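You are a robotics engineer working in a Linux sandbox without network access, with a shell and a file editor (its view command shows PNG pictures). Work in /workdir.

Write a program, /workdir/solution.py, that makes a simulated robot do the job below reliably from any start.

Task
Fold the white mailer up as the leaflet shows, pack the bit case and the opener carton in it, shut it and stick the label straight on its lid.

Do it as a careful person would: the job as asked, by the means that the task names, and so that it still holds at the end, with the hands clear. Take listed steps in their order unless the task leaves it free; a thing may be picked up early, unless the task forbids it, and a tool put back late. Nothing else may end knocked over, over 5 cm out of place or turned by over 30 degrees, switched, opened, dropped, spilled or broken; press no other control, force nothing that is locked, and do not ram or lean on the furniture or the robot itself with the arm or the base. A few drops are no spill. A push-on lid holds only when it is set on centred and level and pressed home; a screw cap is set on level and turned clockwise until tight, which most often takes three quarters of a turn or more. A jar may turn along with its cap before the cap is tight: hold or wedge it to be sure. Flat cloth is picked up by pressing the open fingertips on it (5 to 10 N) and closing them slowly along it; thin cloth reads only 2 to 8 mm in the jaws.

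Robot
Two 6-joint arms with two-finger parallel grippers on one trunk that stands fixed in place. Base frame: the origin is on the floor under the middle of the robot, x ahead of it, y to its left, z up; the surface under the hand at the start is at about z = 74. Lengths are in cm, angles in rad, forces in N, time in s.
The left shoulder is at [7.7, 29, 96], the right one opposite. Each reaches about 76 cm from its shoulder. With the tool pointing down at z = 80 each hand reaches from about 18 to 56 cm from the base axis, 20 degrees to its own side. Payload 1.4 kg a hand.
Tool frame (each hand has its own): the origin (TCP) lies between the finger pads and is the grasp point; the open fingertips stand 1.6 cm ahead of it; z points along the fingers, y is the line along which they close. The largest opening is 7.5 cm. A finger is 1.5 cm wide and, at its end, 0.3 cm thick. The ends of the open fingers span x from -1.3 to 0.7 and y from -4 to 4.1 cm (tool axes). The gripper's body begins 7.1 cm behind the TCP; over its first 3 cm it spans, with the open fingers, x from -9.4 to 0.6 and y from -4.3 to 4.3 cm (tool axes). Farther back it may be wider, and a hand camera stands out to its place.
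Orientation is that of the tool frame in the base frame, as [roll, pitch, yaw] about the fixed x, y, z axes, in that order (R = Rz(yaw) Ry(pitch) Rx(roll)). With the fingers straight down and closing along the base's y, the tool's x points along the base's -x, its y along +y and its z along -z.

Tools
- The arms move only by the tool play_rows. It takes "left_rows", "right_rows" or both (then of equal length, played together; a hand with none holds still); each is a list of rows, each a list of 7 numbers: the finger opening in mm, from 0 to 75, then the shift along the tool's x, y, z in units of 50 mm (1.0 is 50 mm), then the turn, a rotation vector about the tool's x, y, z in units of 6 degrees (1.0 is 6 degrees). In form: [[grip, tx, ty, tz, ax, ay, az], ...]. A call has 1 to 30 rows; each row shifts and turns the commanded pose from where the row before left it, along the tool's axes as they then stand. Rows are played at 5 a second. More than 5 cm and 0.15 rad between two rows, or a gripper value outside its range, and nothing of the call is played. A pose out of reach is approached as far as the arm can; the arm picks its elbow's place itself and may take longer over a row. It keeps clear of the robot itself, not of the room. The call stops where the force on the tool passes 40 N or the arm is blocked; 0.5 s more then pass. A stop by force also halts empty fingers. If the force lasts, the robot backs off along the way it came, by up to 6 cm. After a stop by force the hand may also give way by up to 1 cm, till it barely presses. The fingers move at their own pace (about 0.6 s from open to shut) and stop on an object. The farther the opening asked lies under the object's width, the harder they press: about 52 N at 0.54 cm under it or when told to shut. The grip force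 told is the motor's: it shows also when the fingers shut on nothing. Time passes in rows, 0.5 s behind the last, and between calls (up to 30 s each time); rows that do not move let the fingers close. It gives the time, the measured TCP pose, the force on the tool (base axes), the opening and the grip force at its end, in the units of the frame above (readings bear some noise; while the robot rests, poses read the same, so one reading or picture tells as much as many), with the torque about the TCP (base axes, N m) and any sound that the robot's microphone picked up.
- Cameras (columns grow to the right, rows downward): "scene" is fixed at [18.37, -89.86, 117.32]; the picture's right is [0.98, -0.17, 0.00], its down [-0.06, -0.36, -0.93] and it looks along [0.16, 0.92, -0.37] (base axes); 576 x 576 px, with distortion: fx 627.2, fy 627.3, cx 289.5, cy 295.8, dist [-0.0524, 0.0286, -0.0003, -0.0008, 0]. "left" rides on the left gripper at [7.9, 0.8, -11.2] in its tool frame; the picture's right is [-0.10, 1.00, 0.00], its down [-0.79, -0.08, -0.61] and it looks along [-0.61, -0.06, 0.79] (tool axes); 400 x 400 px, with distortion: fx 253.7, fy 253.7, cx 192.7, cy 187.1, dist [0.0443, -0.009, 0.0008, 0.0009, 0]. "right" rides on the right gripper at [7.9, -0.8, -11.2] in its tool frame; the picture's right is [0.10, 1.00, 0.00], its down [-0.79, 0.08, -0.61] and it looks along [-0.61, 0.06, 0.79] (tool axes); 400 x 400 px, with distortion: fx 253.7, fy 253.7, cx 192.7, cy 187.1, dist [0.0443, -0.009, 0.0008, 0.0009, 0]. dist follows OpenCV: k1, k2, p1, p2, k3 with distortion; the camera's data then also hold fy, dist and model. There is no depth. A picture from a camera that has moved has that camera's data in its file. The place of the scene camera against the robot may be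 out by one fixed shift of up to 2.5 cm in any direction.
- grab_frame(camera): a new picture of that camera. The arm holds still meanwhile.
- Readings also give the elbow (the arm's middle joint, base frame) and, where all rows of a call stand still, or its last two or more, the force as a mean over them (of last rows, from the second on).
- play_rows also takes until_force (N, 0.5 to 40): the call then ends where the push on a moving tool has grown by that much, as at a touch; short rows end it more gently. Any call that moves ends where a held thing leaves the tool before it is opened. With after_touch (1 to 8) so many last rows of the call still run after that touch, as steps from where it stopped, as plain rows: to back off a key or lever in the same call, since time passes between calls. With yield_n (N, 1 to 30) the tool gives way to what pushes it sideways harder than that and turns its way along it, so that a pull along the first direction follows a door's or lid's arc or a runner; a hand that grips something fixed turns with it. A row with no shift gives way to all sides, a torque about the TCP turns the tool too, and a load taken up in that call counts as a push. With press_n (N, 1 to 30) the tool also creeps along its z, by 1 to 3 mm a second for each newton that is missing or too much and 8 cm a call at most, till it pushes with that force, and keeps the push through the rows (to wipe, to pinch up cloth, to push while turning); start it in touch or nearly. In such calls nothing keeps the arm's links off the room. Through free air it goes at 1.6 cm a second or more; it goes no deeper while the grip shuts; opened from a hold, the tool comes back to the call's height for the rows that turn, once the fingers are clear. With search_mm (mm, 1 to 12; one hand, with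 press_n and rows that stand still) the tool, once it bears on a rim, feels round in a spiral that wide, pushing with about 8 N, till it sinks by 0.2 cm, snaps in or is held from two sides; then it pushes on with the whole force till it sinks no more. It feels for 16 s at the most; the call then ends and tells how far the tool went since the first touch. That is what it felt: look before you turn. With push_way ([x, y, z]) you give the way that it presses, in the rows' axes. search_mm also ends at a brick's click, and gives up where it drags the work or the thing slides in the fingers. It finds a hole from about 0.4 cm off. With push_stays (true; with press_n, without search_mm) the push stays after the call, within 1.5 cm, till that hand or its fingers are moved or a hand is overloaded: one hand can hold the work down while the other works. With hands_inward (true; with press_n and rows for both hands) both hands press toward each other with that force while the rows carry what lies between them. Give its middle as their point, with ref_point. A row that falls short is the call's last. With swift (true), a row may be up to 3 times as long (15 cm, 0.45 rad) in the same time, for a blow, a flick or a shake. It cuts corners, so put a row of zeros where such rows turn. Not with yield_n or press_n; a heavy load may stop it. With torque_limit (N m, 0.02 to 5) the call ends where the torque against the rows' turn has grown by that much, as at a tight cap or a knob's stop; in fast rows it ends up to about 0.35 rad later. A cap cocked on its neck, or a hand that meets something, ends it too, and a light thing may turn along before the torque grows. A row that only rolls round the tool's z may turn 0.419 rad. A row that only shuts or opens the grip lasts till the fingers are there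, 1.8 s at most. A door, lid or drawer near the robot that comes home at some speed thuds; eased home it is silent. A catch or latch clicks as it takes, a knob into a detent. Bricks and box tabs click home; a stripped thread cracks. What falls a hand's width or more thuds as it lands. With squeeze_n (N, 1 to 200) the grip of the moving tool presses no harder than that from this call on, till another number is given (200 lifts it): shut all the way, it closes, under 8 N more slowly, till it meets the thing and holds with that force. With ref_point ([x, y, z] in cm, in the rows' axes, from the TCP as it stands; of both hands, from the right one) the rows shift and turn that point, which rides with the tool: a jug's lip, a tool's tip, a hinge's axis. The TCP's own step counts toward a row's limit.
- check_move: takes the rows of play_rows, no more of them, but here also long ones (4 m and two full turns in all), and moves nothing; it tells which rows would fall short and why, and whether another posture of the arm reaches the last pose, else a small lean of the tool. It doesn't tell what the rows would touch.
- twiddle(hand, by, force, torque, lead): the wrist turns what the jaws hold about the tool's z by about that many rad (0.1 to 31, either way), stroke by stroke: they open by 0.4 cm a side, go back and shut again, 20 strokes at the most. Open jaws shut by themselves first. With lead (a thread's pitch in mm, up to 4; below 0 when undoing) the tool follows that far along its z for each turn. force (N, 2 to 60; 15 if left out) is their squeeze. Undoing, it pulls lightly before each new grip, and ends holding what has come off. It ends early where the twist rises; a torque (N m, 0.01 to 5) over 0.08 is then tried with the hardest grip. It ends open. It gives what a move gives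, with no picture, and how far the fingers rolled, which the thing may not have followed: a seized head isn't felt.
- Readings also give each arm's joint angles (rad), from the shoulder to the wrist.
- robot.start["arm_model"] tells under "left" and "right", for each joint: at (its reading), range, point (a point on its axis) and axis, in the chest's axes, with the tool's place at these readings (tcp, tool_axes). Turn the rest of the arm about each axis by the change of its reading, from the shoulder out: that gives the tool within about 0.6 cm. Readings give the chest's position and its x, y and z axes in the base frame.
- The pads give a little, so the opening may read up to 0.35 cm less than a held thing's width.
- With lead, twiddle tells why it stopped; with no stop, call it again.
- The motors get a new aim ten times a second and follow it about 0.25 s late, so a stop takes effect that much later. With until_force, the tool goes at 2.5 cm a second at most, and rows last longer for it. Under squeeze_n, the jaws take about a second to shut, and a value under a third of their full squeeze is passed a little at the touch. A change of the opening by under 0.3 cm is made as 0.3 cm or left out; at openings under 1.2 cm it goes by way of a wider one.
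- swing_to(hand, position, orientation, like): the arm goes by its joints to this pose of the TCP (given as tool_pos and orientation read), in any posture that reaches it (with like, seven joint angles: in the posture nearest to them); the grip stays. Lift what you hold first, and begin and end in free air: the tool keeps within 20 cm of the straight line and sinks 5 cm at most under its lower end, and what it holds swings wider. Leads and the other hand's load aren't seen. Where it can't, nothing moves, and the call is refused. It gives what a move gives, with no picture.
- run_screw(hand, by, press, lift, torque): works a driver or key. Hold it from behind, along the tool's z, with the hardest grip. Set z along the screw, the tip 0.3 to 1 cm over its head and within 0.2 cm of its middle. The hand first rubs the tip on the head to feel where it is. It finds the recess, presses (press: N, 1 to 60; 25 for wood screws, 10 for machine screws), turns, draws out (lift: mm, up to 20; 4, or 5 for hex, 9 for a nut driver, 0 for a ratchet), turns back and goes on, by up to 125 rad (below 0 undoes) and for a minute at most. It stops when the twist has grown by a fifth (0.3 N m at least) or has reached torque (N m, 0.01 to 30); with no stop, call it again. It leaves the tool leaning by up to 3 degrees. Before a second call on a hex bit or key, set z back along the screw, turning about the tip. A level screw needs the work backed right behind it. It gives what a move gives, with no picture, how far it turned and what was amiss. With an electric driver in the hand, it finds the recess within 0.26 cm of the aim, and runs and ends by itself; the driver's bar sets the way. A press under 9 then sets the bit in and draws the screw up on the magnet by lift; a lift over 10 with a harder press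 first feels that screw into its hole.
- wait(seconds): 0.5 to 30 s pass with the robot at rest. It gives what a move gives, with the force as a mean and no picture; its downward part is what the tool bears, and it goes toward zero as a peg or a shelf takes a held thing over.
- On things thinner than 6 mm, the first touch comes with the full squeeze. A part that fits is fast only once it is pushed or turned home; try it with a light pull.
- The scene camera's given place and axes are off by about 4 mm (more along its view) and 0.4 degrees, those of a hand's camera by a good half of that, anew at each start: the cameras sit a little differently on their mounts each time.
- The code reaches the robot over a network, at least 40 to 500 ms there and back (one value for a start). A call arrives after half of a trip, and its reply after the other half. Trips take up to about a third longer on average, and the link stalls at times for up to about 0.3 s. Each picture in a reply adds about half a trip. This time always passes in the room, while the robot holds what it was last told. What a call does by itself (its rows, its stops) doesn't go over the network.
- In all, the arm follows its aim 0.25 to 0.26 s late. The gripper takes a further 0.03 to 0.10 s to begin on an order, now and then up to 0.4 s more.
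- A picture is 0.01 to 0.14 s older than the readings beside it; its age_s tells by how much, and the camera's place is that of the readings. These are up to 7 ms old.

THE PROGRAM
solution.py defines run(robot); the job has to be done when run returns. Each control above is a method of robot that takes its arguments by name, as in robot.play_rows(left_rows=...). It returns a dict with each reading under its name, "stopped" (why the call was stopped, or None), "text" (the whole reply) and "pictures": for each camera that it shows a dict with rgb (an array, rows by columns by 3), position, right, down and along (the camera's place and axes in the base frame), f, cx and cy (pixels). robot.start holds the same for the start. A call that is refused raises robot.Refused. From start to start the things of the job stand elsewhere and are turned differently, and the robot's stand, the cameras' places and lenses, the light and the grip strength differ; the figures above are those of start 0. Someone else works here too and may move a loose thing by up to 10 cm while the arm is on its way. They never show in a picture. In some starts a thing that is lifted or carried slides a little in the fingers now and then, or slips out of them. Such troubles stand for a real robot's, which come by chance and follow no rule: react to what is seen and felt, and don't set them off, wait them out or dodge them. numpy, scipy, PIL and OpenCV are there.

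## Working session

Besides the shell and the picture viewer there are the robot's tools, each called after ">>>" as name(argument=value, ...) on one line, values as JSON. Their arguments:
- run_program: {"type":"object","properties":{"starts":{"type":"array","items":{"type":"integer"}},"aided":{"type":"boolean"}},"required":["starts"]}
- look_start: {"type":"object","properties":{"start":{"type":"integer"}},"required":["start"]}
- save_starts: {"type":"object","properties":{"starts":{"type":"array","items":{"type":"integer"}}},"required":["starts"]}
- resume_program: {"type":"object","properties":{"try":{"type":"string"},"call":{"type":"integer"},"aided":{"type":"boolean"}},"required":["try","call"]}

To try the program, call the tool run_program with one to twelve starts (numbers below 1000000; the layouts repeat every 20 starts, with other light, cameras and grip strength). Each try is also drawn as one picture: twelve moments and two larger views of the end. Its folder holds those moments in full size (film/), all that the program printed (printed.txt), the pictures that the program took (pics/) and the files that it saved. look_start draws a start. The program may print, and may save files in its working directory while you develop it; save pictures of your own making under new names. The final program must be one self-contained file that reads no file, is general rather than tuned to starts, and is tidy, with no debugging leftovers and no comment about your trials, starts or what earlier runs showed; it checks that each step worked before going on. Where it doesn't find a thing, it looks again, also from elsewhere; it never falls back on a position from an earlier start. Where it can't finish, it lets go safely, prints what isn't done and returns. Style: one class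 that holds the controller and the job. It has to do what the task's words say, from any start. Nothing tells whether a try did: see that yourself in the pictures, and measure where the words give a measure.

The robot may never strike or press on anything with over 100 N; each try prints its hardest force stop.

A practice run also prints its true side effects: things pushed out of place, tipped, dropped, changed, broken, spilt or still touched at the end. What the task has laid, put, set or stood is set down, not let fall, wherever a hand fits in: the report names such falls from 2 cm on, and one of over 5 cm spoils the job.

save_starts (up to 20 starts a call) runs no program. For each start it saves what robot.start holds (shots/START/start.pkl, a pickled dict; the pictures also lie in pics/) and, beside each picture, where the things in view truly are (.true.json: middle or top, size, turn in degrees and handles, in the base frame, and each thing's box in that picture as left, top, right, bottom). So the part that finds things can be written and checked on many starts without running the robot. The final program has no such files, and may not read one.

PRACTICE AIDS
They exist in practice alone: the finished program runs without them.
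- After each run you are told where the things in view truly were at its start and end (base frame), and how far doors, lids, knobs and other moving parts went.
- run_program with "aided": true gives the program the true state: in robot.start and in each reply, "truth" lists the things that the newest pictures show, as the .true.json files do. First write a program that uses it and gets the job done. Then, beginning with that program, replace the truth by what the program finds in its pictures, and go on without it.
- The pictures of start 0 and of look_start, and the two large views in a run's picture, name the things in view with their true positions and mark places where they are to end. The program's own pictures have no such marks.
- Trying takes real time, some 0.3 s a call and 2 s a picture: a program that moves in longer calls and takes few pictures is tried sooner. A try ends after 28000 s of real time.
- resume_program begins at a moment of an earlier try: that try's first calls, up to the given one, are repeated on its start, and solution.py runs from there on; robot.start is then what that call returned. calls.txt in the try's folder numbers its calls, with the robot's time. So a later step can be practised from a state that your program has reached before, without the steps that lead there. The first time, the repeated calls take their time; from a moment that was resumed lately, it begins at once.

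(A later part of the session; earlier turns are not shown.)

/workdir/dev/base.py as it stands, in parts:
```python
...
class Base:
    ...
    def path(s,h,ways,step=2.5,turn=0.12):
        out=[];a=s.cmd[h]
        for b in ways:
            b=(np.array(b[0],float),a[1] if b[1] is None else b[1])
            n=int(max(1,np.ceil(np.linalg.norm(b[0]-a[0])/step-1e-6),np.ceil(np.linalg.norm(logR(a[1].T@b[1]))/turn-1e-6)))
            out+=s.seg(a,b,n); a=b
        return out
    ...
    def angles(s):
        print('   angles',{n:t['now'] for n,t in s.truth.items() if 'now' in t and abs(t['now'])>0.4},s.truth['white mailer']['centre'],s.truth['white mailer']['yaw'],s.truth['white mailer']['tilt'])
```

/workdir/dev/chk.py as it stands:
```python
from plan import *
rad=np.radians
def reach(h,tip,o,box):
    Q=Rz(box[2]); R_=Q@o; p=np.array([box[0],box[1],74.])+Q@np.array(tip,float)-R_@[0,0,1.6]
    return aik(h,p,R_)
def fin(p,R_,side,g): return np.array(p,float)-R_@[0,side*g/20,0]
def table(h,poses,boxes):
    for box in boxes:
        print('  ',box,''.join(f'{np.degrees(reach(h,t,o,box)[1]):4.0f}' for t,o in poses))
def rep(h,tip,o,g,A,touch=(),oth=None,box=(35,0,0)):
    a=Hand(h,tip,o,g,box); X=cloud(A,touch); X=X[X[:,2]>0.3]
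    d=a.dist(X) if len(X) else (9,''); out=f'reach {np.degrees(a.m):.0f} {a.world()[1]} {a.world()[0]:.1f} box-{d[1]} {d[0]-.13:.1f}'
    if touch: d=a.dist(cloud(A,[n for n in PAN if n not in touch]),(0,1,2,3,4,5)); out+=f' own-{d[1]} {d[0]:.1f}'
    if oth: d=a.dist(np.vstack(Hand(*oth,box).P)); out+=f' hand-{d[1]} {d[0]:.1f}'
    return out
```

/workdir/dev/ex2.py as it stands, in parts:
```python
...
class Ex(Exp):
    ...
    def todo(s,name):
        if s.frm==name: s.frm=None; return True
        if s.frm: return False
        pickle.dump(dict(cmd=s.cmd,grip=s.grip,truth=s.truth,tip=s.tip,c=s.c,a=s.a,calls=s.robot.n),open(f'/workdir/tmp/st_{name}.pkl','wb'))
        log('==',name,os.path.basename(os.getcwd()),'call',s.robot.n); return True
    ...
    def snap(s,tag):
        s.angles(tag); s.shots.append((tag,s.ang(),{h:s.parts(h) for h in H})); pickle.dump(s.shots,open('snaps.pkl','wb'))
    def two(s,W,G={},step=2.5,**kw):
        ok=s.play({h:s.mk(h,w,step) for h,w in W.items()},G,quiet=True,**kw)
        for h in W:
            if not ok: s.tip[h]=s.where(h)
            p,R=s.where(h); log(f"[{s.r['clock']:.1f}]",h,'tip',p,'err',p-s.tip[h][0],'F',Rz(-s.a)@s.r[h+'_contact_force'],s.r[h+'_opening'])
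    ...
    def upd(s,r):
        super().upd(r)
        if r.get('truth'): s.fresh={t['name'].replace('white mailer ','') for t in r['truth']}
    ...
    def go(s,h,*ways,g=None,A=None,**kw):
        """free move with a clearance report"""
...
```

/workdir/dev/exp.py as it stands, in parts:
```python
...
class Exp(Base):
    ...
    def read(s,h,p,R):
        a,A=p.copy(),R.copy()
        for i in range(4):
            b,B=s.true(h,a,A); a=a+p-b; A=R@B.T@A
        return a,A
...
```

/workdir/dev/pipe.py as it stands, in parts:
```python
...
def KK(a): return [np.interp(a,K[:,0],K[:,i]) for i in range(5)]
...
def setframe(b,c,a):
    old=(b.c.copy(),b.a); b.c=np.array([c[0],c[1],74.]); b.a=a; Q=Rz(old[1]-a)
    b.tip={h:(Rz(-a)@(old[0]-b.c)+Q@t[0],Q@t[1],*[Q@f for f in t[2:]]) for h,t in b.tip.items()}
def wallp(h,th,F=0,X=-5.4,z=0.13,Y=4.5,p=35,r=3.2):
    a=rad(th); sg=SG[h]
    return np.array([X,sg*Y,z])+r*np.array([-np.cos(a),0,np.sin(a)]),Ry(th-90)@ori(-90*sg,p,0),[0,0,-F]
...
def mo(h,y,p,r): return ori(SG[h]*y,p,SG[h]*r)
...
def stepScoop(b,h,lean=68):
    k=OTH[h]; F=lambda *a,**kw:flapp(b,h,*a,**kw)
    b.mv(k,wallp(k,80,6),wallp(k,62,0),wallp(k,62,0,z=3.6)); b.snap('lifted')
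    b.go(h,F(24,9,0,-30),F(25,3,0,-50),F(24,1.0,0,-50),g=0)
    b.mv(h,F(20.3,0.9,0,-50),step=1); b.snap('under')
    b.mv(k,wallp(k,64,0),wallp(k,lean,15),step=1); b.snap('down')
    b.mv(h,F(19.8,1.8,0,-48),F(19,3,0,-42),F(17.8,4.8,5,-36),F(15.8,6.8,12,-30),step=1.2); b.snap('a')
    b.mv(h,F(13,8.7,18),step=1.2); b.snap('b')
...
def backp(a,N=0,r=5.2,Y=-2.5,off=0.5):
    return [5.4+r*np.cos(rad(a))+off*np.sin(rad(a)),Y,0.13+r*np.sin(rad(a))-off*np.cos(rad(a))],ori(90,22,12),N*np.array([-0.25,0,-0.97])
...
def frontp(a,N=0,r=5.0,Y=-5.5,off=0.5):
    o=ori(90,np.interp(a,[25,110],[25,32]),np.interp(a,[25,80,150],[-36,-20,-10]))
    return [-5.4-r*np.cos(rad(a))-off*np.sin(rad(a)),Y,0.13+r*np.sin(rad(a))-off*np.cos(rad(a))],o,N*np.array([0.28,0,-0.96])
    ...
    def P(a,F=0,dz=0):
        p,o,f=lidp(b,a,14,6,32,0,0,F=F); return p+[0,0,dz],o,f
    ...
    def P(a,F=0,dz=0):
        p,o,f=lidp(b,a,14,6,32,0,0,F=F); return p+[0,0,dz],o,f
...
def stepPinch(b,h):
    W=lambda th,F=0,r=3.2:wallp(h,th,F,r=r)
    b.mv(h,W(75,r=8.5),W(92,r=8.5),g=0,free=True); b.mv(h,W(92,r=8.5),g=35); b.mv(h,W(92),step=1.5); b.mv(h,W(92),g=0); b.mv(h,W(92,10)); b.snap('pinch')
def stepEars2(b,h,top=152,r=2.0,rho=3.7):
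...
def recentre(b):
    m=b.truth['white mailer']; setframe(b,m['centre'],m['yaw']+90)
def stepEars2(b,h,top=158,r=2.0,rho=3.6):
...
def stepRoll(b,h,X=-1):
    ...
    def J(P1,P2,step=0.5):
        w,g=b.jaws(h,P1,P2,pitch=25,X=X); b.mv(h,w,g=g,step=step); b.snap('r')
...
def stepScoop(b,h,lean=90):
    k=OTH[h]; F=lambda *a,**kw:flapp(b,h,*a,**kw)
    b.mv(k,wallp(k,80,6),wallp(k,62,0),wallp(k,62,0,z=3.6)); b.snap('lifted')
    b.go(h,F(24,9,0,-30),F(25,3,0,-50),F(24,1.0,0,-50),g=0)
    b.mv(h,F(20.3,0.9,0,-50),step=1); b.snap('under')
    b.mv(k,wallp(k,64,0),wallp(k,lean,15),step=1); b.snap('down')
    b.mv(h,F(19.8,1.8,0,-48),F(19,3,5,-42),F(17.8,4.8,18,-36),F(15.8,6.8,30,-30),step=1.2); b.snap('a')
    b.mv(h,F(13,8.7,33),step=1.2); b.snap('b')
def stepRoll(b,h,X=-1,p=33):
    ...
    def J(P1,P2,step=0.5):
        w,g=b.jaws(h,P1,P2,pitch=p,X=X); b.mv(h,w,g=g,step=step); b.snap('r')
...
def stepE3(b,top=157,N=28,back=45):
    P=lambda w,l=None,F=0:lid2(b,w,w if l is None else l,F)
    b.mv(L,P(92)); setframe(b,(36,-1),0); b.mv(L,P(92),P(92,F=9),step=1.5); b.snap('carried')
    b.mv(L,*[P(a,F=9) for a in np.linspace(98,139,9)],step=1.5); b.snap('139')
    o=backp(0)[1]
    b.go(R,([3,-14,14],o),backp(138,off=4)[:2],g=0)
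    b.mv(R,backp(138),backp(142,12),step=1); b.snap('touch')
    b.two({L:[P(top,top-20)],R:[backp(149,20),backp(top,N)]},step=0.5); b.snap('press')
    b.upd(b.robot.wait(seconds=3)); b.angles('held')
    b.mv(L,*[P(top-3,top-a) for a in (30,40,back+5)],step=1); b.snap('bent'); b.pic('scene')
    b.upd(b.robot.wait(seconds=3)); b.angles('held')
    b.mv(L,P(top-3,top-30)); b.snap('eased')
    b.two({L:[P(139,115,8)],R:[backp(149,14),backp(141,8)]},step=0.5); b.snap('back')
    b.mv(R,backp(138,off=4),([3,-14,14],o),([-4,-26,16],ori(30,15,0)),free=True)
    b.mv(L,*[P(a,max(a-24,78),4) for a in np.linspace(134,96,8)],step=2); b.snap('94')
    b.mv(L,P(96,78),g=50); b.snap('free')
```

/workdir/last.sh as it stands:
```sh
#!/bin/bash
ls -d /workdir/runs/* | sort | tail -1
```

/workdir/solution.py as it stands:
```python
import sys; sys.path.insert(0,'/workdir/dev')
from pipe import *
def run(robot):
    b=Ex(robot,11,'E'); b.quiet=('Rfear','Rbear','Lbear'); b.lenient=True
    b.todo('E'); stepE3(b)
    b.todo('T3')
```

```bash
cd /workdir && cat runs/057_start11/solution.py; head -30 runs/057_start11/log.txt; head -20 runs/041_start11/log.txt; cat runs/041_start11/solution.py; ls -la tmp/st_*; head -3 runs/057_start11/calls.txt; sed -n 17,21p runs/057_start11/calls.txt
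```

```text
import sys; sys.path.insert(0,'/workdir/dev')
from pipe import *
def run(robot):
    b=Ex(robot,11,'E'); b.quiet=('Lwing',); b.lenient=True
    b.todo('E'); stepE2(b)
    b.todo('T2'); stepT(b)
    b.todo('D2')
[46.3] left tip [ 5.1   5.9  14.02] err [ 0.18 -0.1  -0.11] [-0. -1. -0.] F [ 5. -2.  1.] 0.21
[48.0] left tip [ 4.83  6.02 13.84] err [-0.08  0.02 -0.28] [0. 0. 0.] F [ 4. -2.  9.] 0.21
    carried back=81 lid=11 | box [-1.3  0.1  0.1] 0 0
[50.6] left tip [-4.92  5.65  9.49] err [ 0.24 -0.35  0.18] [ 0. -1. -0.] F [-2.  1.  8.] 0.23
    139 back=131 lid=10 | box [-0.1 -0.6  0.1] 0 0
[54.7] right tip [ 4.06 -2.81  6.74] err [-0.15 -0.31  0.15] [-1.  0.  0.] F [-5. -4.  1.] 0.0
[56.9] right tip [ 1.47 -2.83  3.35] err [-0.14 -0.33 -0.37] [-0.  0. -0.] F [ 5.  1. 12.] 0.0
    touch back=139 Lbear=-4 Rbear=-4 | box [ 0.  -0.6  0.1] -1 0
[58.0] left tip [-5.8   5.76  8.56] err [-0.17 -0.24 -0.19] [ 0.  1. -0.] F [-1.  1.  2.] 6.99
    open back=140 lid=8 Lbear=-8 Rbear=-8 | box [-0.1 -0.6  0.1] -1 0
[59.5] right tip [ 0.43 -3.16  2.06] err [-0.38 -0.66 -0.56] [-1.  1. -0.] F [ 9. -2. 32.] 0.0
    press back=146 lid=7 Lbear=-18 Rbear=-18 | box [-0.1 -0.6  0.1] -1 0
    held back=161 lid=-13 tuck=-2 Lbear=-74 Rbear=-74 | box [-0.1 -0.6  0.1] -1 0
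[68.3] right tip [ 1.21 -2.92  3.07] err [-0.47 -0.42 -0.73] [-1.  1. -0.] F [ 4.  3. -1.] 0.0
    back back=146 Lbear=-39 Rbear=-39 | box [-0.2 -0.6  0.1] -1 0
[69.8] left tip [-5.42  5.96  8.93] err [-0.26 -0.04 -0.38] [ 0.  1. -0.] F [-4.  1.  0.] 0.21
[70.9] left tip [-5.47  5.94  8.66] err [-0.31 -0.06 -0.66] [ 1.  1. -1.] F [-2. -1.  6.] 0.21
    pinch back=146 lid=-7 Lbear=-38 Rbear=-38 | box [ 0.  -0.6  0.1] -1 0
[75.5] right tip [ -4.16 -25.96  15.92] err [-0.16  0.04 -0.08] [ 0.  0. -0.] F [4. 1. 1.] 0.0
[78.0] left tip [ 4.42  5.82 13.87] err [-0.01 -0.18 -0.22] [ 0. -0.  0.] F [-4.  1.  8.] 0.21
    94 back=98 lid=-3 Lbear=-38 Rbear=-38? | box [ 0.5 -0.7  0.3] 0 1
[79.5] left tip [ 4.29  5.86 13.95] err [-0.14 -0.14 -0.14] [ 0. -0.  0.] F [-0. -0.  0.] 5.01
    free back=96 lid=-2 Lbear=-38 Rbear=-38? | box [ 0.5 -0.7  0.1] 0 0
[80.4] left tip [ 4.85  6.09 13.95] err [-0.06  0.09 -0.17] [ 0. -0.  1.] F [-3.  1. -0.] 0.23
== T2 057_start11 call 34
[81.5] left tip [ 7.73  6.02 13.86] err [-0.1   0.02 -0.06] [ 0. -0.  0.] F [-6.  2. -1.] 1.43
    loose back=84 lid=-2 Lbear=-38 Rbear=-38? | box [ 0.1 -0.5  0.1] 0 0
[83.1] left tip [ 9.93  5.97 12.17] err [-0.24 -0.03 -0.39] [0. 0. 0.] F [ 7. -1. -0.] 1.43
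    72 back=78 lid=-2 Lbear=-31 Rbear=-38? | box [0.9 0.  0.3] -2 1
[85.5] left tip [14.19  7.04  7.52] err [-0.06 -0.08 -0.48] [ 0.  0. -0.] F [ 3.  1. -1.] 1.43
[23.4] left tip [16.09 13.71  4.91] err [ 0.07  0.01 -0.06] [ 0. -0.  0.] F [-4.  0.  3.] 7.5
   near {'lid': (-0.3, 'tip', array([15.,  2.,  1.]))}
[26.6] right tip [-1.01 -3.86  1.92] err [-0.01  0.14 -0.08] [-0.  0. -0.] F [ 1. -1.  2.] 4.99
[28.9] right tip [-1.44 -4.42 -0.29] err [-0.44 -0.42 -0.69] [-0.  0. -0.] F [-4. -4. 27.] 4.97
[31.7] left tip [17.46  9.08  3.67] err [-0.07  0.08 -0.11] [ 0. -0. -0.] F [-6.  0.  2.] 7.5
    under Lwing=16 | box [0.11 0.19 0.1 ] 0 0
[36.9] left tip [ 7.76  6.24 13.04] err [ 0.46  0.19 -0.56] [ 0. -1.  0.] F [ 4.  0. -2.] 7.5
    up back=60 lid=8 Lwing=16 | box [0.11 0.19 0.1 ] 0 0
[38.4] left tip [ 6.53  6.01 13.82] err [ 0.15  0.01 -0.27] [-0.  0.  0.] F [ 7. -0.  0.] 7.5
    around back=68 lid=10 tuck=3 Lwing=16 | box [0.11 0.19 0.1 ] 0 0
[39.8] left tip [ 6.94  5.94 13.98] err [ 0.57 -0.06 -0.11] [-0. -1.  0.] F [ 5. -0.  2.] 0.21
    pinch back=80 lid=7 Lwing=16 | box [0.11 0.19 0.1 ] 0 0
[40.9] left tip [ 6.61  6.05 13.86] err [ 0.72  0.05 -0.27] [ 0. -1. -0.] F [ 5. -1.  8.] 0.21
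[45.0] right tip [ -3.94 -25.77  15.62] err [ 0.06  0.23 -0.38] [ 0. -1.  0.] F [ 1.  1. -1.] 4.99
    left back=79 lid=10 Lwing=16 | box [0.11 0.19 0.1 ] 0 0
== E 041_start11 call 18
[47.1] left tip [-1.7   5.98 12.12] err [-0.1  -0.02 -0.14] [ 0. -0.  0.] F [ 4. -1.  2.] 0.21
    120 back=117 lid=3 Lwing=16 | box [-0.  -0.1  0.1] 0 0
[48.9] left tip [-5.69  5.86  8.97] err [-0.06 -0.14  0.22] [ 0. -0. -0.] F [ 1. -2.  5.] 0.21
    142 back=137 lid=6 Lbear=-2 Lwing=16 | box [-0.01 -0.2   0.2 ] 0 0
import sys; sys.path.insert(0,'/workdir/dev')
from pipe import *
def run(robot):
    b=Ex(robot,11,'lid')
    if b.todo('lid'): stepB(b)
    if b.todo('E'): stepE(b)
    if b.todo('T'): stepT(b)
    b.todo('D')
-rw-r--r-- 1 agent agent 5632 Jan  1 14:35 tmp/st_D.pkl
-rw-r--r-- 1 agent agent 5495 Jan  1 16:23 tmp/st_D2.pkl
-rw-r--r-- 1 agent agent 5485 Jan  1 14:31 tmp/st_E.pkl
-rw-r--r-- 1 agent agent 5478 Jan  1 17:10 tmp/st_P2.pkl
-rw-r--r-- 1 agent agent 5536 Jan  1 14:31 tmp/st_T.pkl
-rw-r--r-- 1 agent agent 5530 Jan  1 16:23 tmp/st_T2.pkl
-rw-r--r-- 1 agent agent 5538 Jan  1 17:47 tmp/st_T3.pkl
-rw-r--r-- 1 agent agent 5529 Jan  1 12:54 tmp/st_back.pkl
-rw-r--r-- 1 agent agent 5507 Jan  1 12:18 tmp/st_back2.pkl
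-rw-r--r-- 1 agent agent 5569 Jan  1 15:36 tmp/st_both.pkl
-rw-r--r-- 1 agent agent 5545 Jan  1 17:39 tmp/st_click.pkl
-rw-r--r-- 1 agent agent 5536 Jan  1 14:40 tmp/st_ears.pkl
-rw-r--r-- 1 agent agent 5495 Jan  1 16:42 tmp/st_ears2.pkl
-rw-r--r-- 1 agent agent 5488 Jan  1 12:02 tmp/st_end.pkl
-rw-r--r-- 1 agent agent 5523 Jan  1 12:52 tmp/st_front.pkl
-rw-r--r-- 1 agent agent 5678 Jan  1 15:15 tmp/st_half.pkl
-rw-r--r-- 1 agent agent 5522 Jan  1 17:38 tmp/st_half2.pkl
-rw-r--r-- 1 agent agent 4899 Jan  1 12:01 tmp/st_lid.pkl
-rw-r--r-- 1 agent agent 5026 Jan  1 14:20 tmp/st_noear.pkl
-rw-r--r-- 1 agent agent 5559 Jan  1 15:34 tmp/st_ratchet.pkl
-rw-r--r-- 1 agent agent 5675 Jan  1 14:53 tmp/st_roll.pkl
-rw-r--r-- 1 agent agent 5613 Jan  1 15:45 tmp/st_roof.pkl
-rw-r--r-- 1 agent agent 5634 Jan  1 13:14 tmp/st_rside.pkl
-rw-r--r-- 1 agent agent 5542 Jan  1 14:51 tmp/st_scoop.pkl
-rw-r--r-- 1 agent agent 5579 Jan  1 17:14 tmp/st_scoop2.pkl
-rw-r--r-- 1 agent agent 5628 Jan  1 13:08 tmp/st_side.pkl
-rw-r--r-- 1 agent agent 5599 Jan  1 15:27 tmp/st_tapped.pkl
-rw-r--r-- 1 agent agent 5470 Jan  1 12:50 tmp/st_tip.pkl
-rw-r--r-- 1 agent agent 3854 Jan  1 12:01 tmp/st_wing.pkl
1 2.3 s play_rows
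2 7.9 s play_rows
3 9.6 s play_rows
17 40.9 s play_rows
18 45.0 s play_rows
19 46.3 s play_rows
20 48.0 s play_rows
21 50.6 s play_rows
```

```bash
cd /workdir && python3 - <<'EOF'
s=open('dev/pipe.py').read()
s=s.replace("""    b.mv(L,P(92)); setframe(b,(36,-1),0); b.mv(L,P(92),P(92,F=9),step=1.5); b.snap('carried')
    b.mv(L,*[P(a,F=9) for a in np.linspace(98,139,9)],step=1.5); b.snap('139')
    o=backp(0)[1]
    b.go(R,([3,-14,14],o),backp(138,off=4)[:2],g=0)
    b.mv(R,backp(138),backp(142,12),step=1); b.snap('touch')
    b.two(""","""    Q=lambda a,F=0:(P(a)[0],P(a-12)[1],[0,0,-F])
    b.mv(L,Q(92)); setframe(b,(36,-1),0); b.mv(L,Q(92),step=1.5); b.snap('carried'); recentre(b)
    for a in (100,110,120,130,139): b.mv(L,Q(a-5,8),Q(a,8),step=1.5); b.snap(str(a))
    o=backp(0)[1]; recentre(b)
    b.go(R,([3,-14,14],o),backp(138,off=4)[:2],g=0)
    b.mv(R,backp(138),backp(142,12),step=1); b.snap('touch')
    b.two(""")
open('dev/pipe.py','w').write(s)
EOF
```

```text
(no output)
```

>>> resume_program(try="041_start11", call=18, aided=true)

```text
start 11: the program ran to its end; ended at 88 s after 19 calls; force stops 1, the hardest at 40 N; side effects: swap box lid is still touched; picture: runs/074_start11/film.png
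truly, at the start (base frame, cm): white mailer middle [37.8, 2.7, 74.1], turned -87.0 degrees; bit case middle [37.4, 34.9, 74.9], turned -164.0 degrees; white mailer inside top [38.2, 2.7, 74.3], turned -87.0 degrees; opener carton middle [54.1, 35.6, 74.9], turned -175.0 degrees; label middle [50.2, -30.5, 81.5], turned -74.0 degrees; white mailer left inner wall middle [36.9, 22.1, 74.1], turned to 0.0 degrees (shut 90.0, open 0.0); white mailer left wall top middle [37.0, 18.6, 74.1], turned to 0.0 degrees (shut 90.0, open 0.0); white mailer left outer wall middle [37.2, 15.1, 74.1], turned to -0.0 degrees (shut 90.0, open 0.0); white mailer left front ear middle [28.8, 13.6, 74.1], turned to -0.0 degrees (shut 90.0, open 0.0); white mailer left back ear middle [45.6, 14.4, 74.1], turned to 0.0 degrees (shut 90.0, open 0.0); white mailer left lid wing middle [54.2, 14.0, 74.1], turned to 0.0 degrees (shut 90.0, open 0.0); white mailer front wall middle [29.3, 2.3, 74.1], turned to 0.0 degrees (shut 90.0, open 0.0); white mailer back wall middle [46.3, 3.1, 74.1], turned to -0.0 degrees (shut 90.0, open 0.0); label feeder middle [54.3, -29.3, 77.7], turned -74.0 degrees; white mailer right inner wall middle [38.7, -16.7, 74.1], turned to 0.0 degrees (shut 90.0, open 0.0); white mailer lid middle [54.7, 3.5, 74.1], turned to -0.0 degrees (shut 90.0, open 0.0)
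truly, at the end (base frame, cm): white mailer middle [27.7, -2.6, 74.1], turned -91.0 degrees; bit case middle [37.4, 34.9, 74.9], turned -164.0 degrees; white mailer inside top [28.1, -2.6, 74.3], turned -91.0 degrees; opener carton middle [54.1, 35.6, 74.9], turned -175.0 degrees; label middle [50.2, -30.5, 81.5], turned -74.0 degrees; white mailer left lid wing middle [35.5, 7.7, 85.5], turned to 16.1 degrees (shut 90.0, open 0.0); white mailer lid middle [36.0, -2.7, 85.3], turned to -3.2 degrees (shut 90.0, open 0.0); white mailer tuck flap middle [38.2, -2.7, 93.0], turned to 0.0 degrees (shut 90.0, open 0.0); white mailer left back ear middle [33.9, 8.7, 77.1], turned to -1.2 degrees (shut 90.0, open 0.0); white mailer back wall middle [33.8, -2.7, 77.2], turned to 76.9 degrees (shut 90.0, open 0.0); white mailer left outer wall middle [27.8, 9.9, 74.2], turned to 0.6 degrees (shut 90.0, open 0.0); white mailer left wall top middle [27.8, 13.4, 74.2], turned to 0.0 degrees (shut 90.0, open 0.0); white mailer right lid wing middle [35.8, -13.2, 85.3], turned to 0.0 degrees (shut 90.0, open 0.0); white mailer left inner wall middle [27.9, 16.8, 74.3], turned to 0.0 degrees (shut 90.0, open 0.0); white mailer right inner wall middle [27.4, -22.0, 74.2], turned to -0.0 degrees (shut 90.0, open 0.0); white mailer left front ear middle [19.4, 8.8, 74.2], turned to 0.0 degrees (shut 90.0, open 0.0)
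truly, parts that move: white mailer left inner wall turns from 90 (shut) to 0 (open) degrees: 0 at the start, 0 to 0 on the way, 0 at the end; white mailer left wall top turns from 90 (shut) to 0 (open) degrees: 0 at the start, 0 to 0 on the way, 0 at the end; white mailer left outer wall turns from 90 (shut) to 0 (open) degrees: -0 at the start, -0 to 0.6 on the way, 0.6 at the end; white mailer left front ear turns from 90 (shut) to 0 (open) degrees: -0 at the start, -0 to -0 on the way, 0 at the end; white mailer left back ear turns from 90 (shut) to 0 (open) degrees: 0 at the start, -4.4 to 0 on the way, -1.2 at the end; white mailer left lid wing turns from 90 (shut) to 0 (open) degrees: 0 at the start, 0 to 16.1 on the way, 16.1 at the end; white mailer front wall turns from 90 (shut) to 0 (open) degrees: 0 at the start, 0 to 1 on the way, 0.8 at the end; white mailer back wall turns from 90 (shut) to 0 (open) degrees: -0 at the start, -0 to 137.8 on the way, 76.9 at the end
```

```bash
cd /workdir && cat $(./last.sh)/log.txt
```

```text
[46.5] left tip [ 4.86  5.87 14.13] err [-0.05 -0.13 -0.01] [ 0. -0.  0.] F [-6.  1. -1.] 0.21
[47.8] left tip [ 4.65  5.85 14.2 ] err [-0.26 -0.15  0.06] [-0.  1.  0.] F [ 1. -0.  2.] 0.21
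    carried back=70 lid=7 Lwing=16 | box [-4.1  0.   0.5] 0 3
[49.6] left tip [ 3.64  5.98 13.71] err [ 0.68 -0.02 -0.23] [ 0. -1.  0.] F [ 4. -0. 10.] 0.21
    100 back=77 lid=12 Lwing=16 | box [-3.2  0.   0.2] 0 0
[50.8] left tip [ 2.08  5.98 13.42] err [ 1.47 -0.02  0.12] [ 0. -3.  0.] F [ 3. -0. 11.] 0.21
    110 back=75 lid=26 Lwing=16 | box [-3.2  0.   0.1] 0 0
[51.9] left tip [ 0.29  5.87 12.88] err [ 1.9  -0.13  0.6 ] [ 0. -5.  0.] F [ 3.  2. 10.] 0.21
    120 back=75 lid=38 Lwing=16 | box [-3.2 -0.2  0.1] 0 0
[53.1] left tip [-1.76  5.77 12.2 ] err [ 1.85 -0.23  1.33] [ 0. -6.  1.] F [ 1. -0. 11.] 0.23
    130 back=81 lid=44 Lwing=16 | box [-3.3 -0.3  0.2] 1 0
[54.2] left tip [-2.97  5.72 11.27] err [ 2.21 -0.28  1.94] [-0. -7.  1.] F [ 2.  2. 12.] 0.23
    139 back=82 lid=54 Lwing=16 | box [-3.3 -0.4  0.2] 1 0
   near {'lid': (-0.3, 'tip', array([ 4., -4.,  8.])), 'Rwing': (0.1, 'tip', array([ 4., -7., 10.]))}
[58.5] right tip [ 5.46 -3.84  7.08] err [ 1.25 -1.34  0.49] [-3. -3. -1.] F [ 5. -7. 19.] 0.0
[60.7] right tip [5.43 2.22 5.12] err [3.82 4.72 1.4 ] [11. -9.  3.] F [ 9.  2. 29.] 0.0
    touch back=81 lid=55 Lwing=16 | box [-0.1  0.   0.2] 0 0
[62.1] left cmd [21.4   5.57 82.77] err [6.24 0.37 3.51] rot [-0.2 -0.8  0.9] F [-1.3, 2.4, -1.6] open 0.21 ['stopped in row 4 (right hand): the force on the tool passed its limit at 40 N (the readings are from after the stop); the commanded pose is now the me']
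[62.1] right cmd [27.33 -6.11 76.93] err [7.08 9.12 5.14] rot [ 23.9 -14.9   3.9] F [-1.2, -1.1, 7.4] open 0.0 ['stopped in row 4 (right hand): the force on the tool passed its limit at 40 N (the readings are from after the stop); the commanded pose is now the me']
[62.1] left tip [ 0.11  6.31 11.37] err [0. 0. 0.] F [-1.26  2.42 -1.6 ] 0.21
[62.1] right tip [5.99 4.89 6.17] err [0. 0. 0.] F [-1.22 -1.08  7.4 ] 0.0
    press back=86 lid=52 Lwing=16 | box [0.31 0.29 0.1 ] 1 0
    held back=86 lid=52 Lwing=16 | box [0.31 0.29 0.1 ] 1 0
[68.5] left tip [ 1.17  5.71 12.25] err [ 3.71 -0.29  1.98] [  0. -11.   1.] F [-3.  6. 17.] 0.23
    bent back=88 lid=32 Lwing=16 | box [ 0.09 -0.4   0.1 ] 3 0
    held back=88 lid=32 Lwing=16 | box [ 0.09 -0.5   0.1 ] 3 0
[74.2] left tip [-3.64  5.61 10.78] err [ 1.27 -0.39  1.73] [-1. -5. -0.] F [2. 1. 8.] 0.23
    eased back=121 lid=13 Lwing=16 | box [-0.21 -0.4   0.1 ] 1 0
[79.2] left tip [-3.18  5.2  11.11] err [-0.55 -0.8  -0.15] F [-2.2   0.14  6.5 ] 0.21
[79.2] right tip [ 1.21 -3.25  3.  ] err [-0.46 -0.75 -0.79] F [2.35 3.06 1.9 ] 0.0
    back back=138 lid=-24 Lwing=16 | box [-1.12 -1.18  0.1 ] -2 0
[83.8] right tip [ -4.96 -26.6   17.66] err [-0.96 -0.6   1.66] [-4.  2. -1.] F [3. 1. 1.] 0.0
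[86.3] left tip [ 6.43  4.96 13.78] err [ 0.09 -1.04 -0.17] [-2.  1. -1.] F [-0. -1.  5.] 0.21
    94 back=89 lid=-12 Lwing=16 | box [-0.92 -1.18  0.2 ] -1 1
[87.8] left tip [ 5.95  5.53 13.6 ] err [-0.39 -0.47 -0.34] [-1.  2. -1.] F [-2.  0. -1.] 4.99
    free back=77 lid=-3 Lwing=16 | box [-0.92 -1.18  0.1 ] -2 0
== T3 074_start11 call 37
```

```bash
cd /workdir && cat > tmp/r5.py <<'EOF'
import sys; sys.path.insert(0,'/workdir/dev')
from dp import *
def lidp(a,r,Y,p,g=0):
    o=Ry(90-a)@ori(-90,p,0)
    return fin([5.4+r*np.cos(rad(a)),Y,0.13+r*np.sin(rad(a))],o,1,g),o
for r,Y,p in ((14,6,32),(12.5,6.5,45),(11.5,7,50),(11,7.3,55),(11,7.3,65)):
    print(r,Y,p)
    for a in (75,90,115,139):
        t,o=lidp(a,r,Y,p); print('   ',a,rep(L,t,o,0,dict(back=a,Lwing=16),('lid','tuck','Lwing'),box=(36,-1,0)))
for pos,o in (((-1,-4,.3),(65,40,0)),((-3,-5,.3),(65,40,0)),((-3.5,-6,.3),(50,42,0)),((-3.5,-5,.3),(35,42,0))):
    print(pos,o,[rep(R,pos,ori(*o),50,dict(back=a),box=(36,-1,0)).split('box')[1] for a in (100,110,120,130)],rep(R,pos,ori(*o),50,{},box=(36,-1,0)),rep(R,pos,ori(*o),50,{},box=(28,-5,0)))
EOF
python3 tmp/r5.py
```

```text
14 6 32
    75 reach 14 table 18.1 box-tip 5.3 own-body 1.5
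    90 reach 43 table 19.3 box-tip 5.3 own-body 1.5
    115 reach 41 plate 11.1 box-tip 5.3 own-body 1.5
    139 reach 14 plate 3.0 box-tip 5.3 own-body 1.5
12.5 6.5 45
    75 reach 31 table 13.4 box-tip 4.1 own-body 1.8
    90 reach 47 table 14.4 box-tip 4.1 own-body 1.8
    115 reach 33 plate 11.1 box-tip 4.1 own-body 1.8
    139 reach 7 plate 3.3 box-tip 4.1 own-body 1.8
11.5 7 50
    75 reach 37 table 11.2 box-tip 3.4 own-body 2.1
    90 reach 42 table 12.1 box-tip 3.4 own-body 2.1
    115 reach 30 table 10.8 box-tip 3.4 own-body 2.1
    139 reach 7 plate 3.2 box-tip 3.4 own-body 2.1
11 7.3 55
    75 reach 32 table 9.4 box-tip 3.1 own-body 2.0
    90 reach 37 table 10.2 box-tip 3.1 own-body 2.0
    115 reach 28 table 9.2 box-tip 3.1 own-body 2.0
    139 reach 4 plate 2.8 box-tip 3.1 own-body 2.0
11 7.3 65
    75 reach 23 table 6.8 box-tip 3.0 own-body 1.9
    90 reach 27 table 7.6 box-tip 3.0 own-body 1.9
    115 reach 27 table 6.8 box-tip 3.0 own-body 1.9
    139 reach -6 plate 2.3 box-tip 3.0 own-body 1.9
(-1, -4, 0.3) (65, 40, 0) ['-j5 -0.6', '-j5 -1.2', '-j6 -2.1', '-j6 -1.3'] reach 38 table 3.4 box- 8.9 reach 16 table 3.4 box- 8.9
(-3, -5, 0.3) (65, 40, 0) ['-j5 1.0', '-j5 -0.7', '-body -1.2', '-j6 -1.6'] reach 32 table 3.4 box- 8.9 reach 11 plate 2.5 box- 8.9
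(-3.5, -6, 0.3) (50, 42, 0) ['-fin 1.7', '-fin -0.0', '-body -1.2', '-body -1.2'] reach 25 table 2.9 box- 8.9 reach 5 plate -1.7 box- 8.9
(-3.5, -5, 0.3) (35, 42, 0) ['-body 2.0', '-fin 0.3', '-body -1.0', '-body -1.2'] reach 27 table 2.9 box- 8.9 reach 8 plate -4.7 box- 8.9
```

```bash
cd /workdir && cat >> dev/pipe.py <<'EOF'
K=np.array([(0,11.6,10.3,112,-22),(15,11.5,9,105,-18),(30,11.5,8,92,-14),(45,11.8,7,78,-10),(60,12.3,6.6,60,-4),(75,12.5,6.5,45,0),(140,12.5,6.5,45,0)])
def stepB2(b):
    o=ori(22,0,-68); F=lambda p,o=o:b.fin(p,o,1,75)
    b.mv(L,([17,15,8],None),(F([15.5,16,5]),o),(F([15.5,15,1.5]),o),g=75,free=True)
    oh=ori(60,40,0)
    b.go(R,(b.tip[R][0]+[-2,0,4],None),([-3,-5,6],oh),([-3,-5,2],oh),g=50); b.mv(R,([-3,-5,0.4],oh),([-3,-5,0.4],oh,[0,0,-25]),step=0.7)
    b.mv(L,(F([15.5,15,0.3]),o),(F([17,10.3,0.3]),o),step=0.7); b.snap('under')
    b.mv(L,*[lidp(b,*KK(a)) for a in np.linspace(6,66,11)],step=2); b.snap('up')
    b.mv(L,*[lidp(b,*KK(a)) for a in (75,85,96)],step=2); b.snap('96')
    for g in (50,25,0): b.mv(L,lidp(b,*KK(96),g=g),g=g)
    b.snap('pinch'); b.mv(L,lidp(b,*KK(98),g=0,F=7))
    b.mv(R,([-3,-5,1.5],oh),([-5,-11,8],oh),([-4,-26,16],ori(30,15,0)),free=True); b.snap('left')
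def lid2(b,w,l,F=0,dz=0,r=6.2,Y=6.5,p=45):
    o=Ry(90-l)@ori(-90,p,0); c=lambda a:np.array([np.cos(rad(a)),0,np.sin(rad(a))])
    return np.array([5.4,Y,0.13+dz])+6.32*c(w)+r*c(l),o,[0,0,-F]
def stepE3(b,top=157,N=28,back=45):
    P=lambda w,l=None,F=0:lid2(b,w,w if l is None else l,F)
    for a in (110,120,130,137): b.mv(L,P(a-5,F=7),P(a,F=7),step=1.5); b.snap(str(a))
    o=backp(0)[1]; recentre(b)
    b.go(R,([3,-14,14],o),backp(136,off=4)[:2],g=0)
    b.mv(R,backp(136),backp(141,12),step=1); b.snap('touch')
    b.two({L:[P(top,top-22)],R:[backp(149,20),backp(top,N)]},step=0.5); b.snap('press')
    b.upd(b.robot.wait(seconds=3)); b.angles('held')
    b.mv(L,*[P(top-3,top-a) for a in (30,40,back+5)],step=1); b.snap('bent'); b.pic('scene')
    b.upd(b.robot.wait(seconds=3)); b.angles('held')
    b.mv(L,P(top-3,top-30)); b.snap('eased')
    b.two({L:[P(139,115,7)],R:[backp(149,14),backp(141,8)]},step=0.5); b.snap('back')
    b.mv(R,backp(138,off=4),([3,-14,14],o),([-4,-26,16],ori(30,15,0)),free=True)
    b.mv(L,*[P(a,a-24,4) for a in np.linspace(134,96,8)],step=2); b.snap('94')
    b.mv(L,P(96,72),g=50); b.snap('free')
EOF
cat > solution.py <<'EOF'
import sys; sys.path.insert(0,'/workdir/dev')
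from pipe import *
def run(robot):
    b=Ex(robot,11,'lid'); b.quiet=('Rfear','Rbear','Lbear')
    b.todo('lid'); stepB2(b)
    b.todo('E3'); stepE3(b)
    b.todo('T3')
EOF
```

```text
(no output)
```

>>> resume_program(try="018_start11", call=9, aided=true)

```text
start 11: the program ran to its end; ended at 82 s after 27 calls; force stops 0; side effects: swap box flap is still touched; picture: runs/075_start11/film.png
truly, at the start (base frame, cm): white mailer middle [37.8, 2.7, 74.1], turned -87.0 degrees; bit case middle [37.4, 34.9, 74.9], turned -164.0 degrees; white mailer inside top [38.2, 2.7, 74.3], turned -87.0 degrees; opener carton middle [54.1, 35.6, 74.9], turned -175.0 degrees; label middle [50.2, -30.5, 81.5], turned -74.0 degrees; white mailer left inner wall middle [36.9, 22.1, 74.1], turned to 0.0 degrees (shut 90.0, open 0.0); white mailer left wall top middle [37.0, 18.6, 74.1], turned to 0.0 degrees (shut 90.0, open 0.0); white mailer left outer wall middle [37.2, 15.1, 74.1], turned to -0.0 degrees (shut 90.0, open 0.0); white mailer left front ear middle [28.8, 13.6, 74.1], turned to -0.0 degrees (shut 90.0, open 0.0); white mailer left back ear middle [45.6, 14.4, 74.1], turned to 0.0 degrees (shut 90.0, open 0.0); white mailer left lid wing middle [54.2, 14.0, 74.1], turned to 0.0 degrees (shut 90.0, open 0.0); white mailer front wall middle [29.3, 2.3, 74.1], turned to 0.0 degrees (shut 90.0, open 0.0); white mailer back wall middle [46.3, 3.1, 74.1], turned to -0.0 degrees (shut 90.0, open 0.0); label feeder middle [54.3, -29.3, 77.7], turned -74.0 degrees; white mailer right inner wall middle [38.7, -16.7, 74.1], turned to 0.0 degrees (shut 90.0, open 0.0); white mailer lid middle [54.7, 3.5, 74.1], turned to -0.0 degrees (shut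 90.0, open 0.0)
truly, at the end (base frame, cm): white mailer middle [38.7, 2.3, 74.1], turned -87.0 degrees; bit case middle [37.4, 34.9, 74.9], turned -164.0 degrees; white mailer inside top [39.1, 2.3, 74.3], turned -87.0 degrees; opener carton middle [54.1, 35.6, 74.9], turned -175.0 degrees; label middle [50.2, -30.5, 81.5], turned -74.0 degrees; white mailer left lid wing middle [44.9, 13.1, 85.4], turned to 11.1 degrees (shut 90.0, open 0.0); white mailer lid middle [45.8, 2.7, 85.2], turned to -29.9 degrees (shut 90.0, open 0.0); white mailer tuck flap middle [49.3, 2.9, 92.4], turned to -1.4 degrees (shut 90.0, open 0.0); white mailer back wall middle [43.8, 2.6, 77.3], turned to 94.6 degrees (shut 90.0, open 0.0); white mailer left outer wall middle [38.0, 14.8, 74.2], turned to 0.1 degrees (shut 90.0, open 0.0); white mailer left wall top middle [37.9, 18.3, 74.2], turned to 0.0 degrees (shut 90.0, open 0.0); white mailer left inner wall middle [37.7, 21.7, 74.2], turned to -0.0 degrees (shut 90.0, open 0.0); white mailer right lid wing middle [46.4, -7.8, 85.2], turned to 0.0 degrees (shut 90.0, open 0.0); white mailer right inner wall middle [39.7, -17.1, 74.2], turned to 0.0 degrees (shut 90.0, open 0.0); white mailer left front ear middle [29.7, 13.2, 74.2], turned to 0.2 degrees (shut 90.0, open 0.0); white mailer right wall top middle [39.5, -13.7, 74.2], turned to 0.0 degrees (shut 90.0, open 0.0)
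truly, parts that move: white mailer left inner wall turns from 90 (shut) to 0 (open) degrees: 0 at the start, 0 to 0 on the way, -0 at the end; white mailer left wall top turns from 90 (shut) to 0 (open) degrees: 0 at the start, 0 to 0 on the way, 0 at the end; white mailer left outer wall turns from 90 (shut) to 0 (open) degrees: -0 at the start, -0 to 0.2 on the way, 0.1 at the end; white mailer left front ear turns from 90 (shut) to 0 (open) degrees: -0 at the start, -0 to 0.2 on the way, 0.2 at the end; white mailer left back ear turns from 90 (shut) to 0 (open) degrees: 0 at the start, -73.2 to 0 on the way, -73.2 at the end; white mailer left lid wing turns from 90 (shut) to 0 (open) degrees: 0 at the start, 0 to 38.9 on the way, 11.1 at the end; white mailer front wall turns from 90 (shut) to 0 (open) degrees: 0 at the start, 0 to 0.1 on the way, 0.1 at the end; white mailer back wall turns from 90 (shut) to 0 (open) degrees: -0 at the start, -0 to 162.8 on the way, 94.6 at the end
```

```bash
cd /workdir && cat $(./last.sh)/log.txt
```

```text
[23.4] left tip [16.09 13.71  4.91] err [ 0.07  0.01 -0.06] [ 0. -0.  0.] F [-4.  0.  3.] 7.5
   near {'lid': (-0.3, 'tip', array([15.,  2.,  1.]))}
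[26.8] right tip [-3.06 -4.93  2.  ] err [-0.06  0.07 -0.  ] [-0.  0. -0.] F [ 0. -1.  2.] 4.99
[29.1] right tip [-3.41 -5.45 -0.39] err [-0.41 -0.45 -0.79] [-0.  0. -0.] F [-5. -4. 29.] 4.99
[31.9] left tip [17.31  9.1   3.69] err [-0.22  0.1  -0.08] [-0.  0. -0.] F [-3.  1.  2.] 7.5
    under Lwing=16 | box [0.21 0.19 0.1 ] 0 0
[37.0] left tip [ 7.46  6.61 12.32] err [ 0.48  0.18 -0.56] [ 1. -1.  0.] F [-1.  1. -2.] 7.5
    up back=62 lid=7 Lwing=16 | box [0.4  0.08 0.1 ] -1 0
[39.0] left tip [ 0.87  6.56 12.19] err [0.51 0.06 0.02] [ 0. -1. -0.] F [ 5.  1. -1.] 7.5
    96 back=92 lid=7 Lwing=16 | box [0.4  0.08 0.1 ] -1 0
[39.9] left tip [ 2.26  6.63 12.29] err [ 0.66  0.13 -0.01] [ 0. -1.  0.] F [-3.  1.  0.] 5.01
[41.3] left tip [ 3.34  6.59 12.52] err [0.49 0.09 0.08] [ 0. -1.  1.] F [-2.  1. -0.] 2.53
[42.3] left tip [ 4.65  6.56 12.66] err [0.56 0.06 0.1 ] [ 0. -2.  0.] F [-3.  2.  4.] 0.23
    pinch back=92 lid=6 tuck=-2 Lwing=6 | box [0.4  0.08 0.1 ] -1 0
[43.5] left tip [ 4.31  6.58 12.49] err [ 0.65  0.08 -0.02] [ 0. -2.  0.] F [-1.  4. 10.] 0.23
[47.4] right tip [ -4.08 -26.26  15.86] err [-0.08 -0.26 -0.14] [ 0. -1.  0.] F [-3. -0. -0.] 4.99
    left back=91 lid=9 tuck=-2 Lwing=6 | box [0.4  0.08 0.1 ] -1 0
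== E3 075_start11 call 20
[48.8] left tip [ 1.69  6.54 12.01] err [0.57 0.04 0.12] [ 0. -1.  0.] F [2. 1. 7.] 0.23
    110 back=104 lid=8 tuck=-2 Lwing=5 | box [ 0.3  -0.01  0.1 ] -1 0
[49.9] left tip [-0.32  6.58 11.16] err [0.54 0.08 0.19] [ 0. -1.  0.] F [-1.  2.  9.] 0.23
    120 back=113 lid=8 tuck=-2 Lwing=5 | box [ 0.4  -0.02  0.1 ] -1 0
[51.0] left tip [-2.43  6.54  9.71] err [ 0.22  0.04 -0.01] [-0. -1.  0.] F [-1.  0.  7.] 0.23
    130 back=129 Lwing=5 | box [ 0.59 -0.23  0.2 ] -1 0
[52.4] left tip [-3.8   6.47  8.76] err [-0.04 -0.03  0.09] [ 0. -1.  0.] F [-1. -0.  6.] 0.23
    137 back=136 lid=2 Lwing=4 | box [ 0.39 -0.22  0.2 ] 0 0
[56.7] right tip [ 4.74 -2.68  6.71] err [ 0.3  -0.18  0.1 ] [-0. -0. -0.] F [-7. -4.  0.] 0.0
[58.9] right tip [ 1.41 -2.74  3.28] err [-0.26 -0.24 -0.51] [-1.  0. -0.] F [ 6.  0. 12.] 0.0
    touch back=140 lid=-3 Lwing=4 | box [0.  0.  0.1] 0 0
[60.5] left tip [-4.48  6.41  7.83] err [ 0.32 -0.09  0.85] F [-18.46  18.39  18.8 ] 0.23
[60.5] right tip [ 0.59 -3.29  1.85] err [-0.22 -0.79 -0.78] F [ 9.27 -2.69 34.  ] 0.0
    press back=147 lid=-9 Lwing=5 | box [ 0.29 -0.22  0.1 ] -1 0
    held back=157 lid=-21 Lwing=4 | box [ 0.29 -0.22  0.1 ] -1 0
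[66.1] left tip [-2.7   6.7   8.39] err [-0.6   0.2  -0.44] [1. 1. 0.] F [-3. -1. -0.] 0.23
    bent back=161 lid=-55 Lwing=4 | box [-0.4   0.02  0.1 ] 0 0
    held back=161 lid=-56 Lwing=4 | box [-0.4   0.02  0.1 ] 0 0
[71.7] left tip [-4.65  6.48  7.32] err [-0.64 -0.02 -0.53] [0. 2. 0.] F [-8.  9. 12.] 0.23
    eased back=163 lid=-39 Lwing=5 | box [-0.31 -0.18  0.1 ] -1 0
[73.7] left tip [-2.72  6.71  9.13] err [-0.73  0.21 -0.77] F [-3.95 -0.89  1.4 ] 0.23
[73.7] right tip [ 0.99 -2.97  2.8 ] err [-0.68 -0.47 -0.99] F [-0.46 -1.08  1.3 ] 0.0
    back back=150 lid=-37 Lwing=4 | box [-0.11 -0.09  0.1 ] -1 0
[78.3] right tip [ -4.11 -25.85  15.92] err [-0.11  0.15 -0.08] [-0.  1. -0.] F [3. 0. 0.] 0.0
[80.8] left tip [ 6.43  6.49 12.28] err [-0.23 -0.01 -0.04] [1. 1. 0.] F [-6. -0.  4.] 0.23
    94 back=106 lid=-35 Lwing=4 | box [ 0.49 -0.23  0.1 ] 0 0
[82.3] left tip [ 6.52  6.45 12.22] err [-0.14 -0.05 -0.09] [1. 1. 0.] F [-1.  0. -1.] 5.04
    free back=95 lid=-30 Lwing=11 | box [ 0.49 -0.23  0.1 ] 0 0
== T3 075_start11 call 36
```

```bash
cd /workdir && cat >> dev/pipe.py <<'EOF'
def stepFront2(b,top=156,N=27):
    P=lambda dz=0,w=95,l=68:lid2(b,w,l,0,dz)
    b.mv(L,P(),g=0)
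    b.mv(L,P(1.5),P(4),step=1.5); setframe(b,(39.3,2),8); b.mv(L,P(4),P(0),step=1.5); b.snap('placed'); recentre(b)
    W=lambda th,F=0,r=3.3:wallp(R,th,F,p=26,r=r,Y=5)
    o=W(44)[1]; J=lambda x,z:(np.array([x,-5,z])+3.75*np.array([np.sin(rad(44)),0,np.cos(rad(44))]),o)
    b.go(R,([-9,-9,12],W(70)[1]),J(-12.4,3),J(-12.4,0.9),g=75); b.snap('ready')
    b.mv(L,P(3),P(7.5,l=62),step=1.5); b.snap('lifted')
    b.mv(R,J(-9.3,0.9),step=1); b.snap('under')
    b.mv(L,P(0.8),step=1.2); b.snap('down')
    for g in (50,25):
        b.mv(R,(J(-9.3,0.9)[0]+(W(44)[0]-J(-9.3,0.9)[0])*(75-g)/75,o),g=g)
    b.mv(R,W(44),g=0); b.snap('pinched')
    b.mv(L,P(0.3),g=45)
    b.mv(R,W(50,6),*[W(x,10) for x in (60,75,90)],step=1.5); b.snap('90'); recentre(b)
    p,q,_=P(); o=ori(-90,32,8)
    b.go(L,(p+[0,9,3],q),([0,15,10],o),([2.6,5.5,3],o)); b.mv(L,([2.6,5.5,2],o),g=0); b.snap('over')
    b.mv(L,([2.6,5.5,0.45],o),([2.6,5.5,0.45],o,[0,0,-26]),step=0.7); b.snap('held')
    b.mv(R,W(70,3),W(55)); b.mv(R,W(55),g=30); b.mv(R,W(60,r=8)); b.mv(R,W(60,r=8),g=0); b.snap('out')
    b.go(R,frontp(30,r=7.5)[:2],frontp(30)[:2])
    b.mv(R,*[frontp(a) for a in np.linspace(50,138,9)],frontp(146,14),frontp(top,N),step=1.5); b.snap('press')
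    b.upd(b.robot.wait(seconds=6)); b.angles('held')
    b.mv(R,*[frontp(a) for a in np.linspace(142,72,8)],step=2.5); b.snap('rel'); b.pic('scene')
def stepHome(b,h):
    sg=SG[h]; o=mo(h,-80,8,10); P=lambda z,F=0:([-0.3,sg*8.9,z],o,[0,0,-F])
    b.go(h,([-1,sg*11,10.5],mo(h,-40,20,0)),P(8.5),g=0)
    b.mv(h,P(6.7),P(6.7,24),step=0.5); b.snap('press')
    b.mv(h,P(9)); b.snap('rel')
EOF
cat > solution.py <<'EOF'
import sys; sys.path.insert(0,'/workdir/dev')
from pipe import *
def run(robot):
    b=Ex(robot,11,'T3'); b.quiet=('Rfear','Rbear')
    b.todo('T3'); stepFront2(b)
    b.todo('pinch3'); recentre(b); stepPinch(b,R)
    o=b.tip[L][1]
    b.mv(L,([2.6,5.5,1.5],o),([1,6,9],o),([2,20,12],ori(-40,25,-10)),free=True); b.mv(R,wallp(R,92,15)); b.snap('out')
    b.todo('ears3'); stepEars2(b,L)
    b.todo('scoop3'); stepScoop(b,L,90)
    b.todo('half3'); stepRoll(b,L); stepHome(b,L)
    b.todo('left3')
EOF
```

```text
(no output)
```

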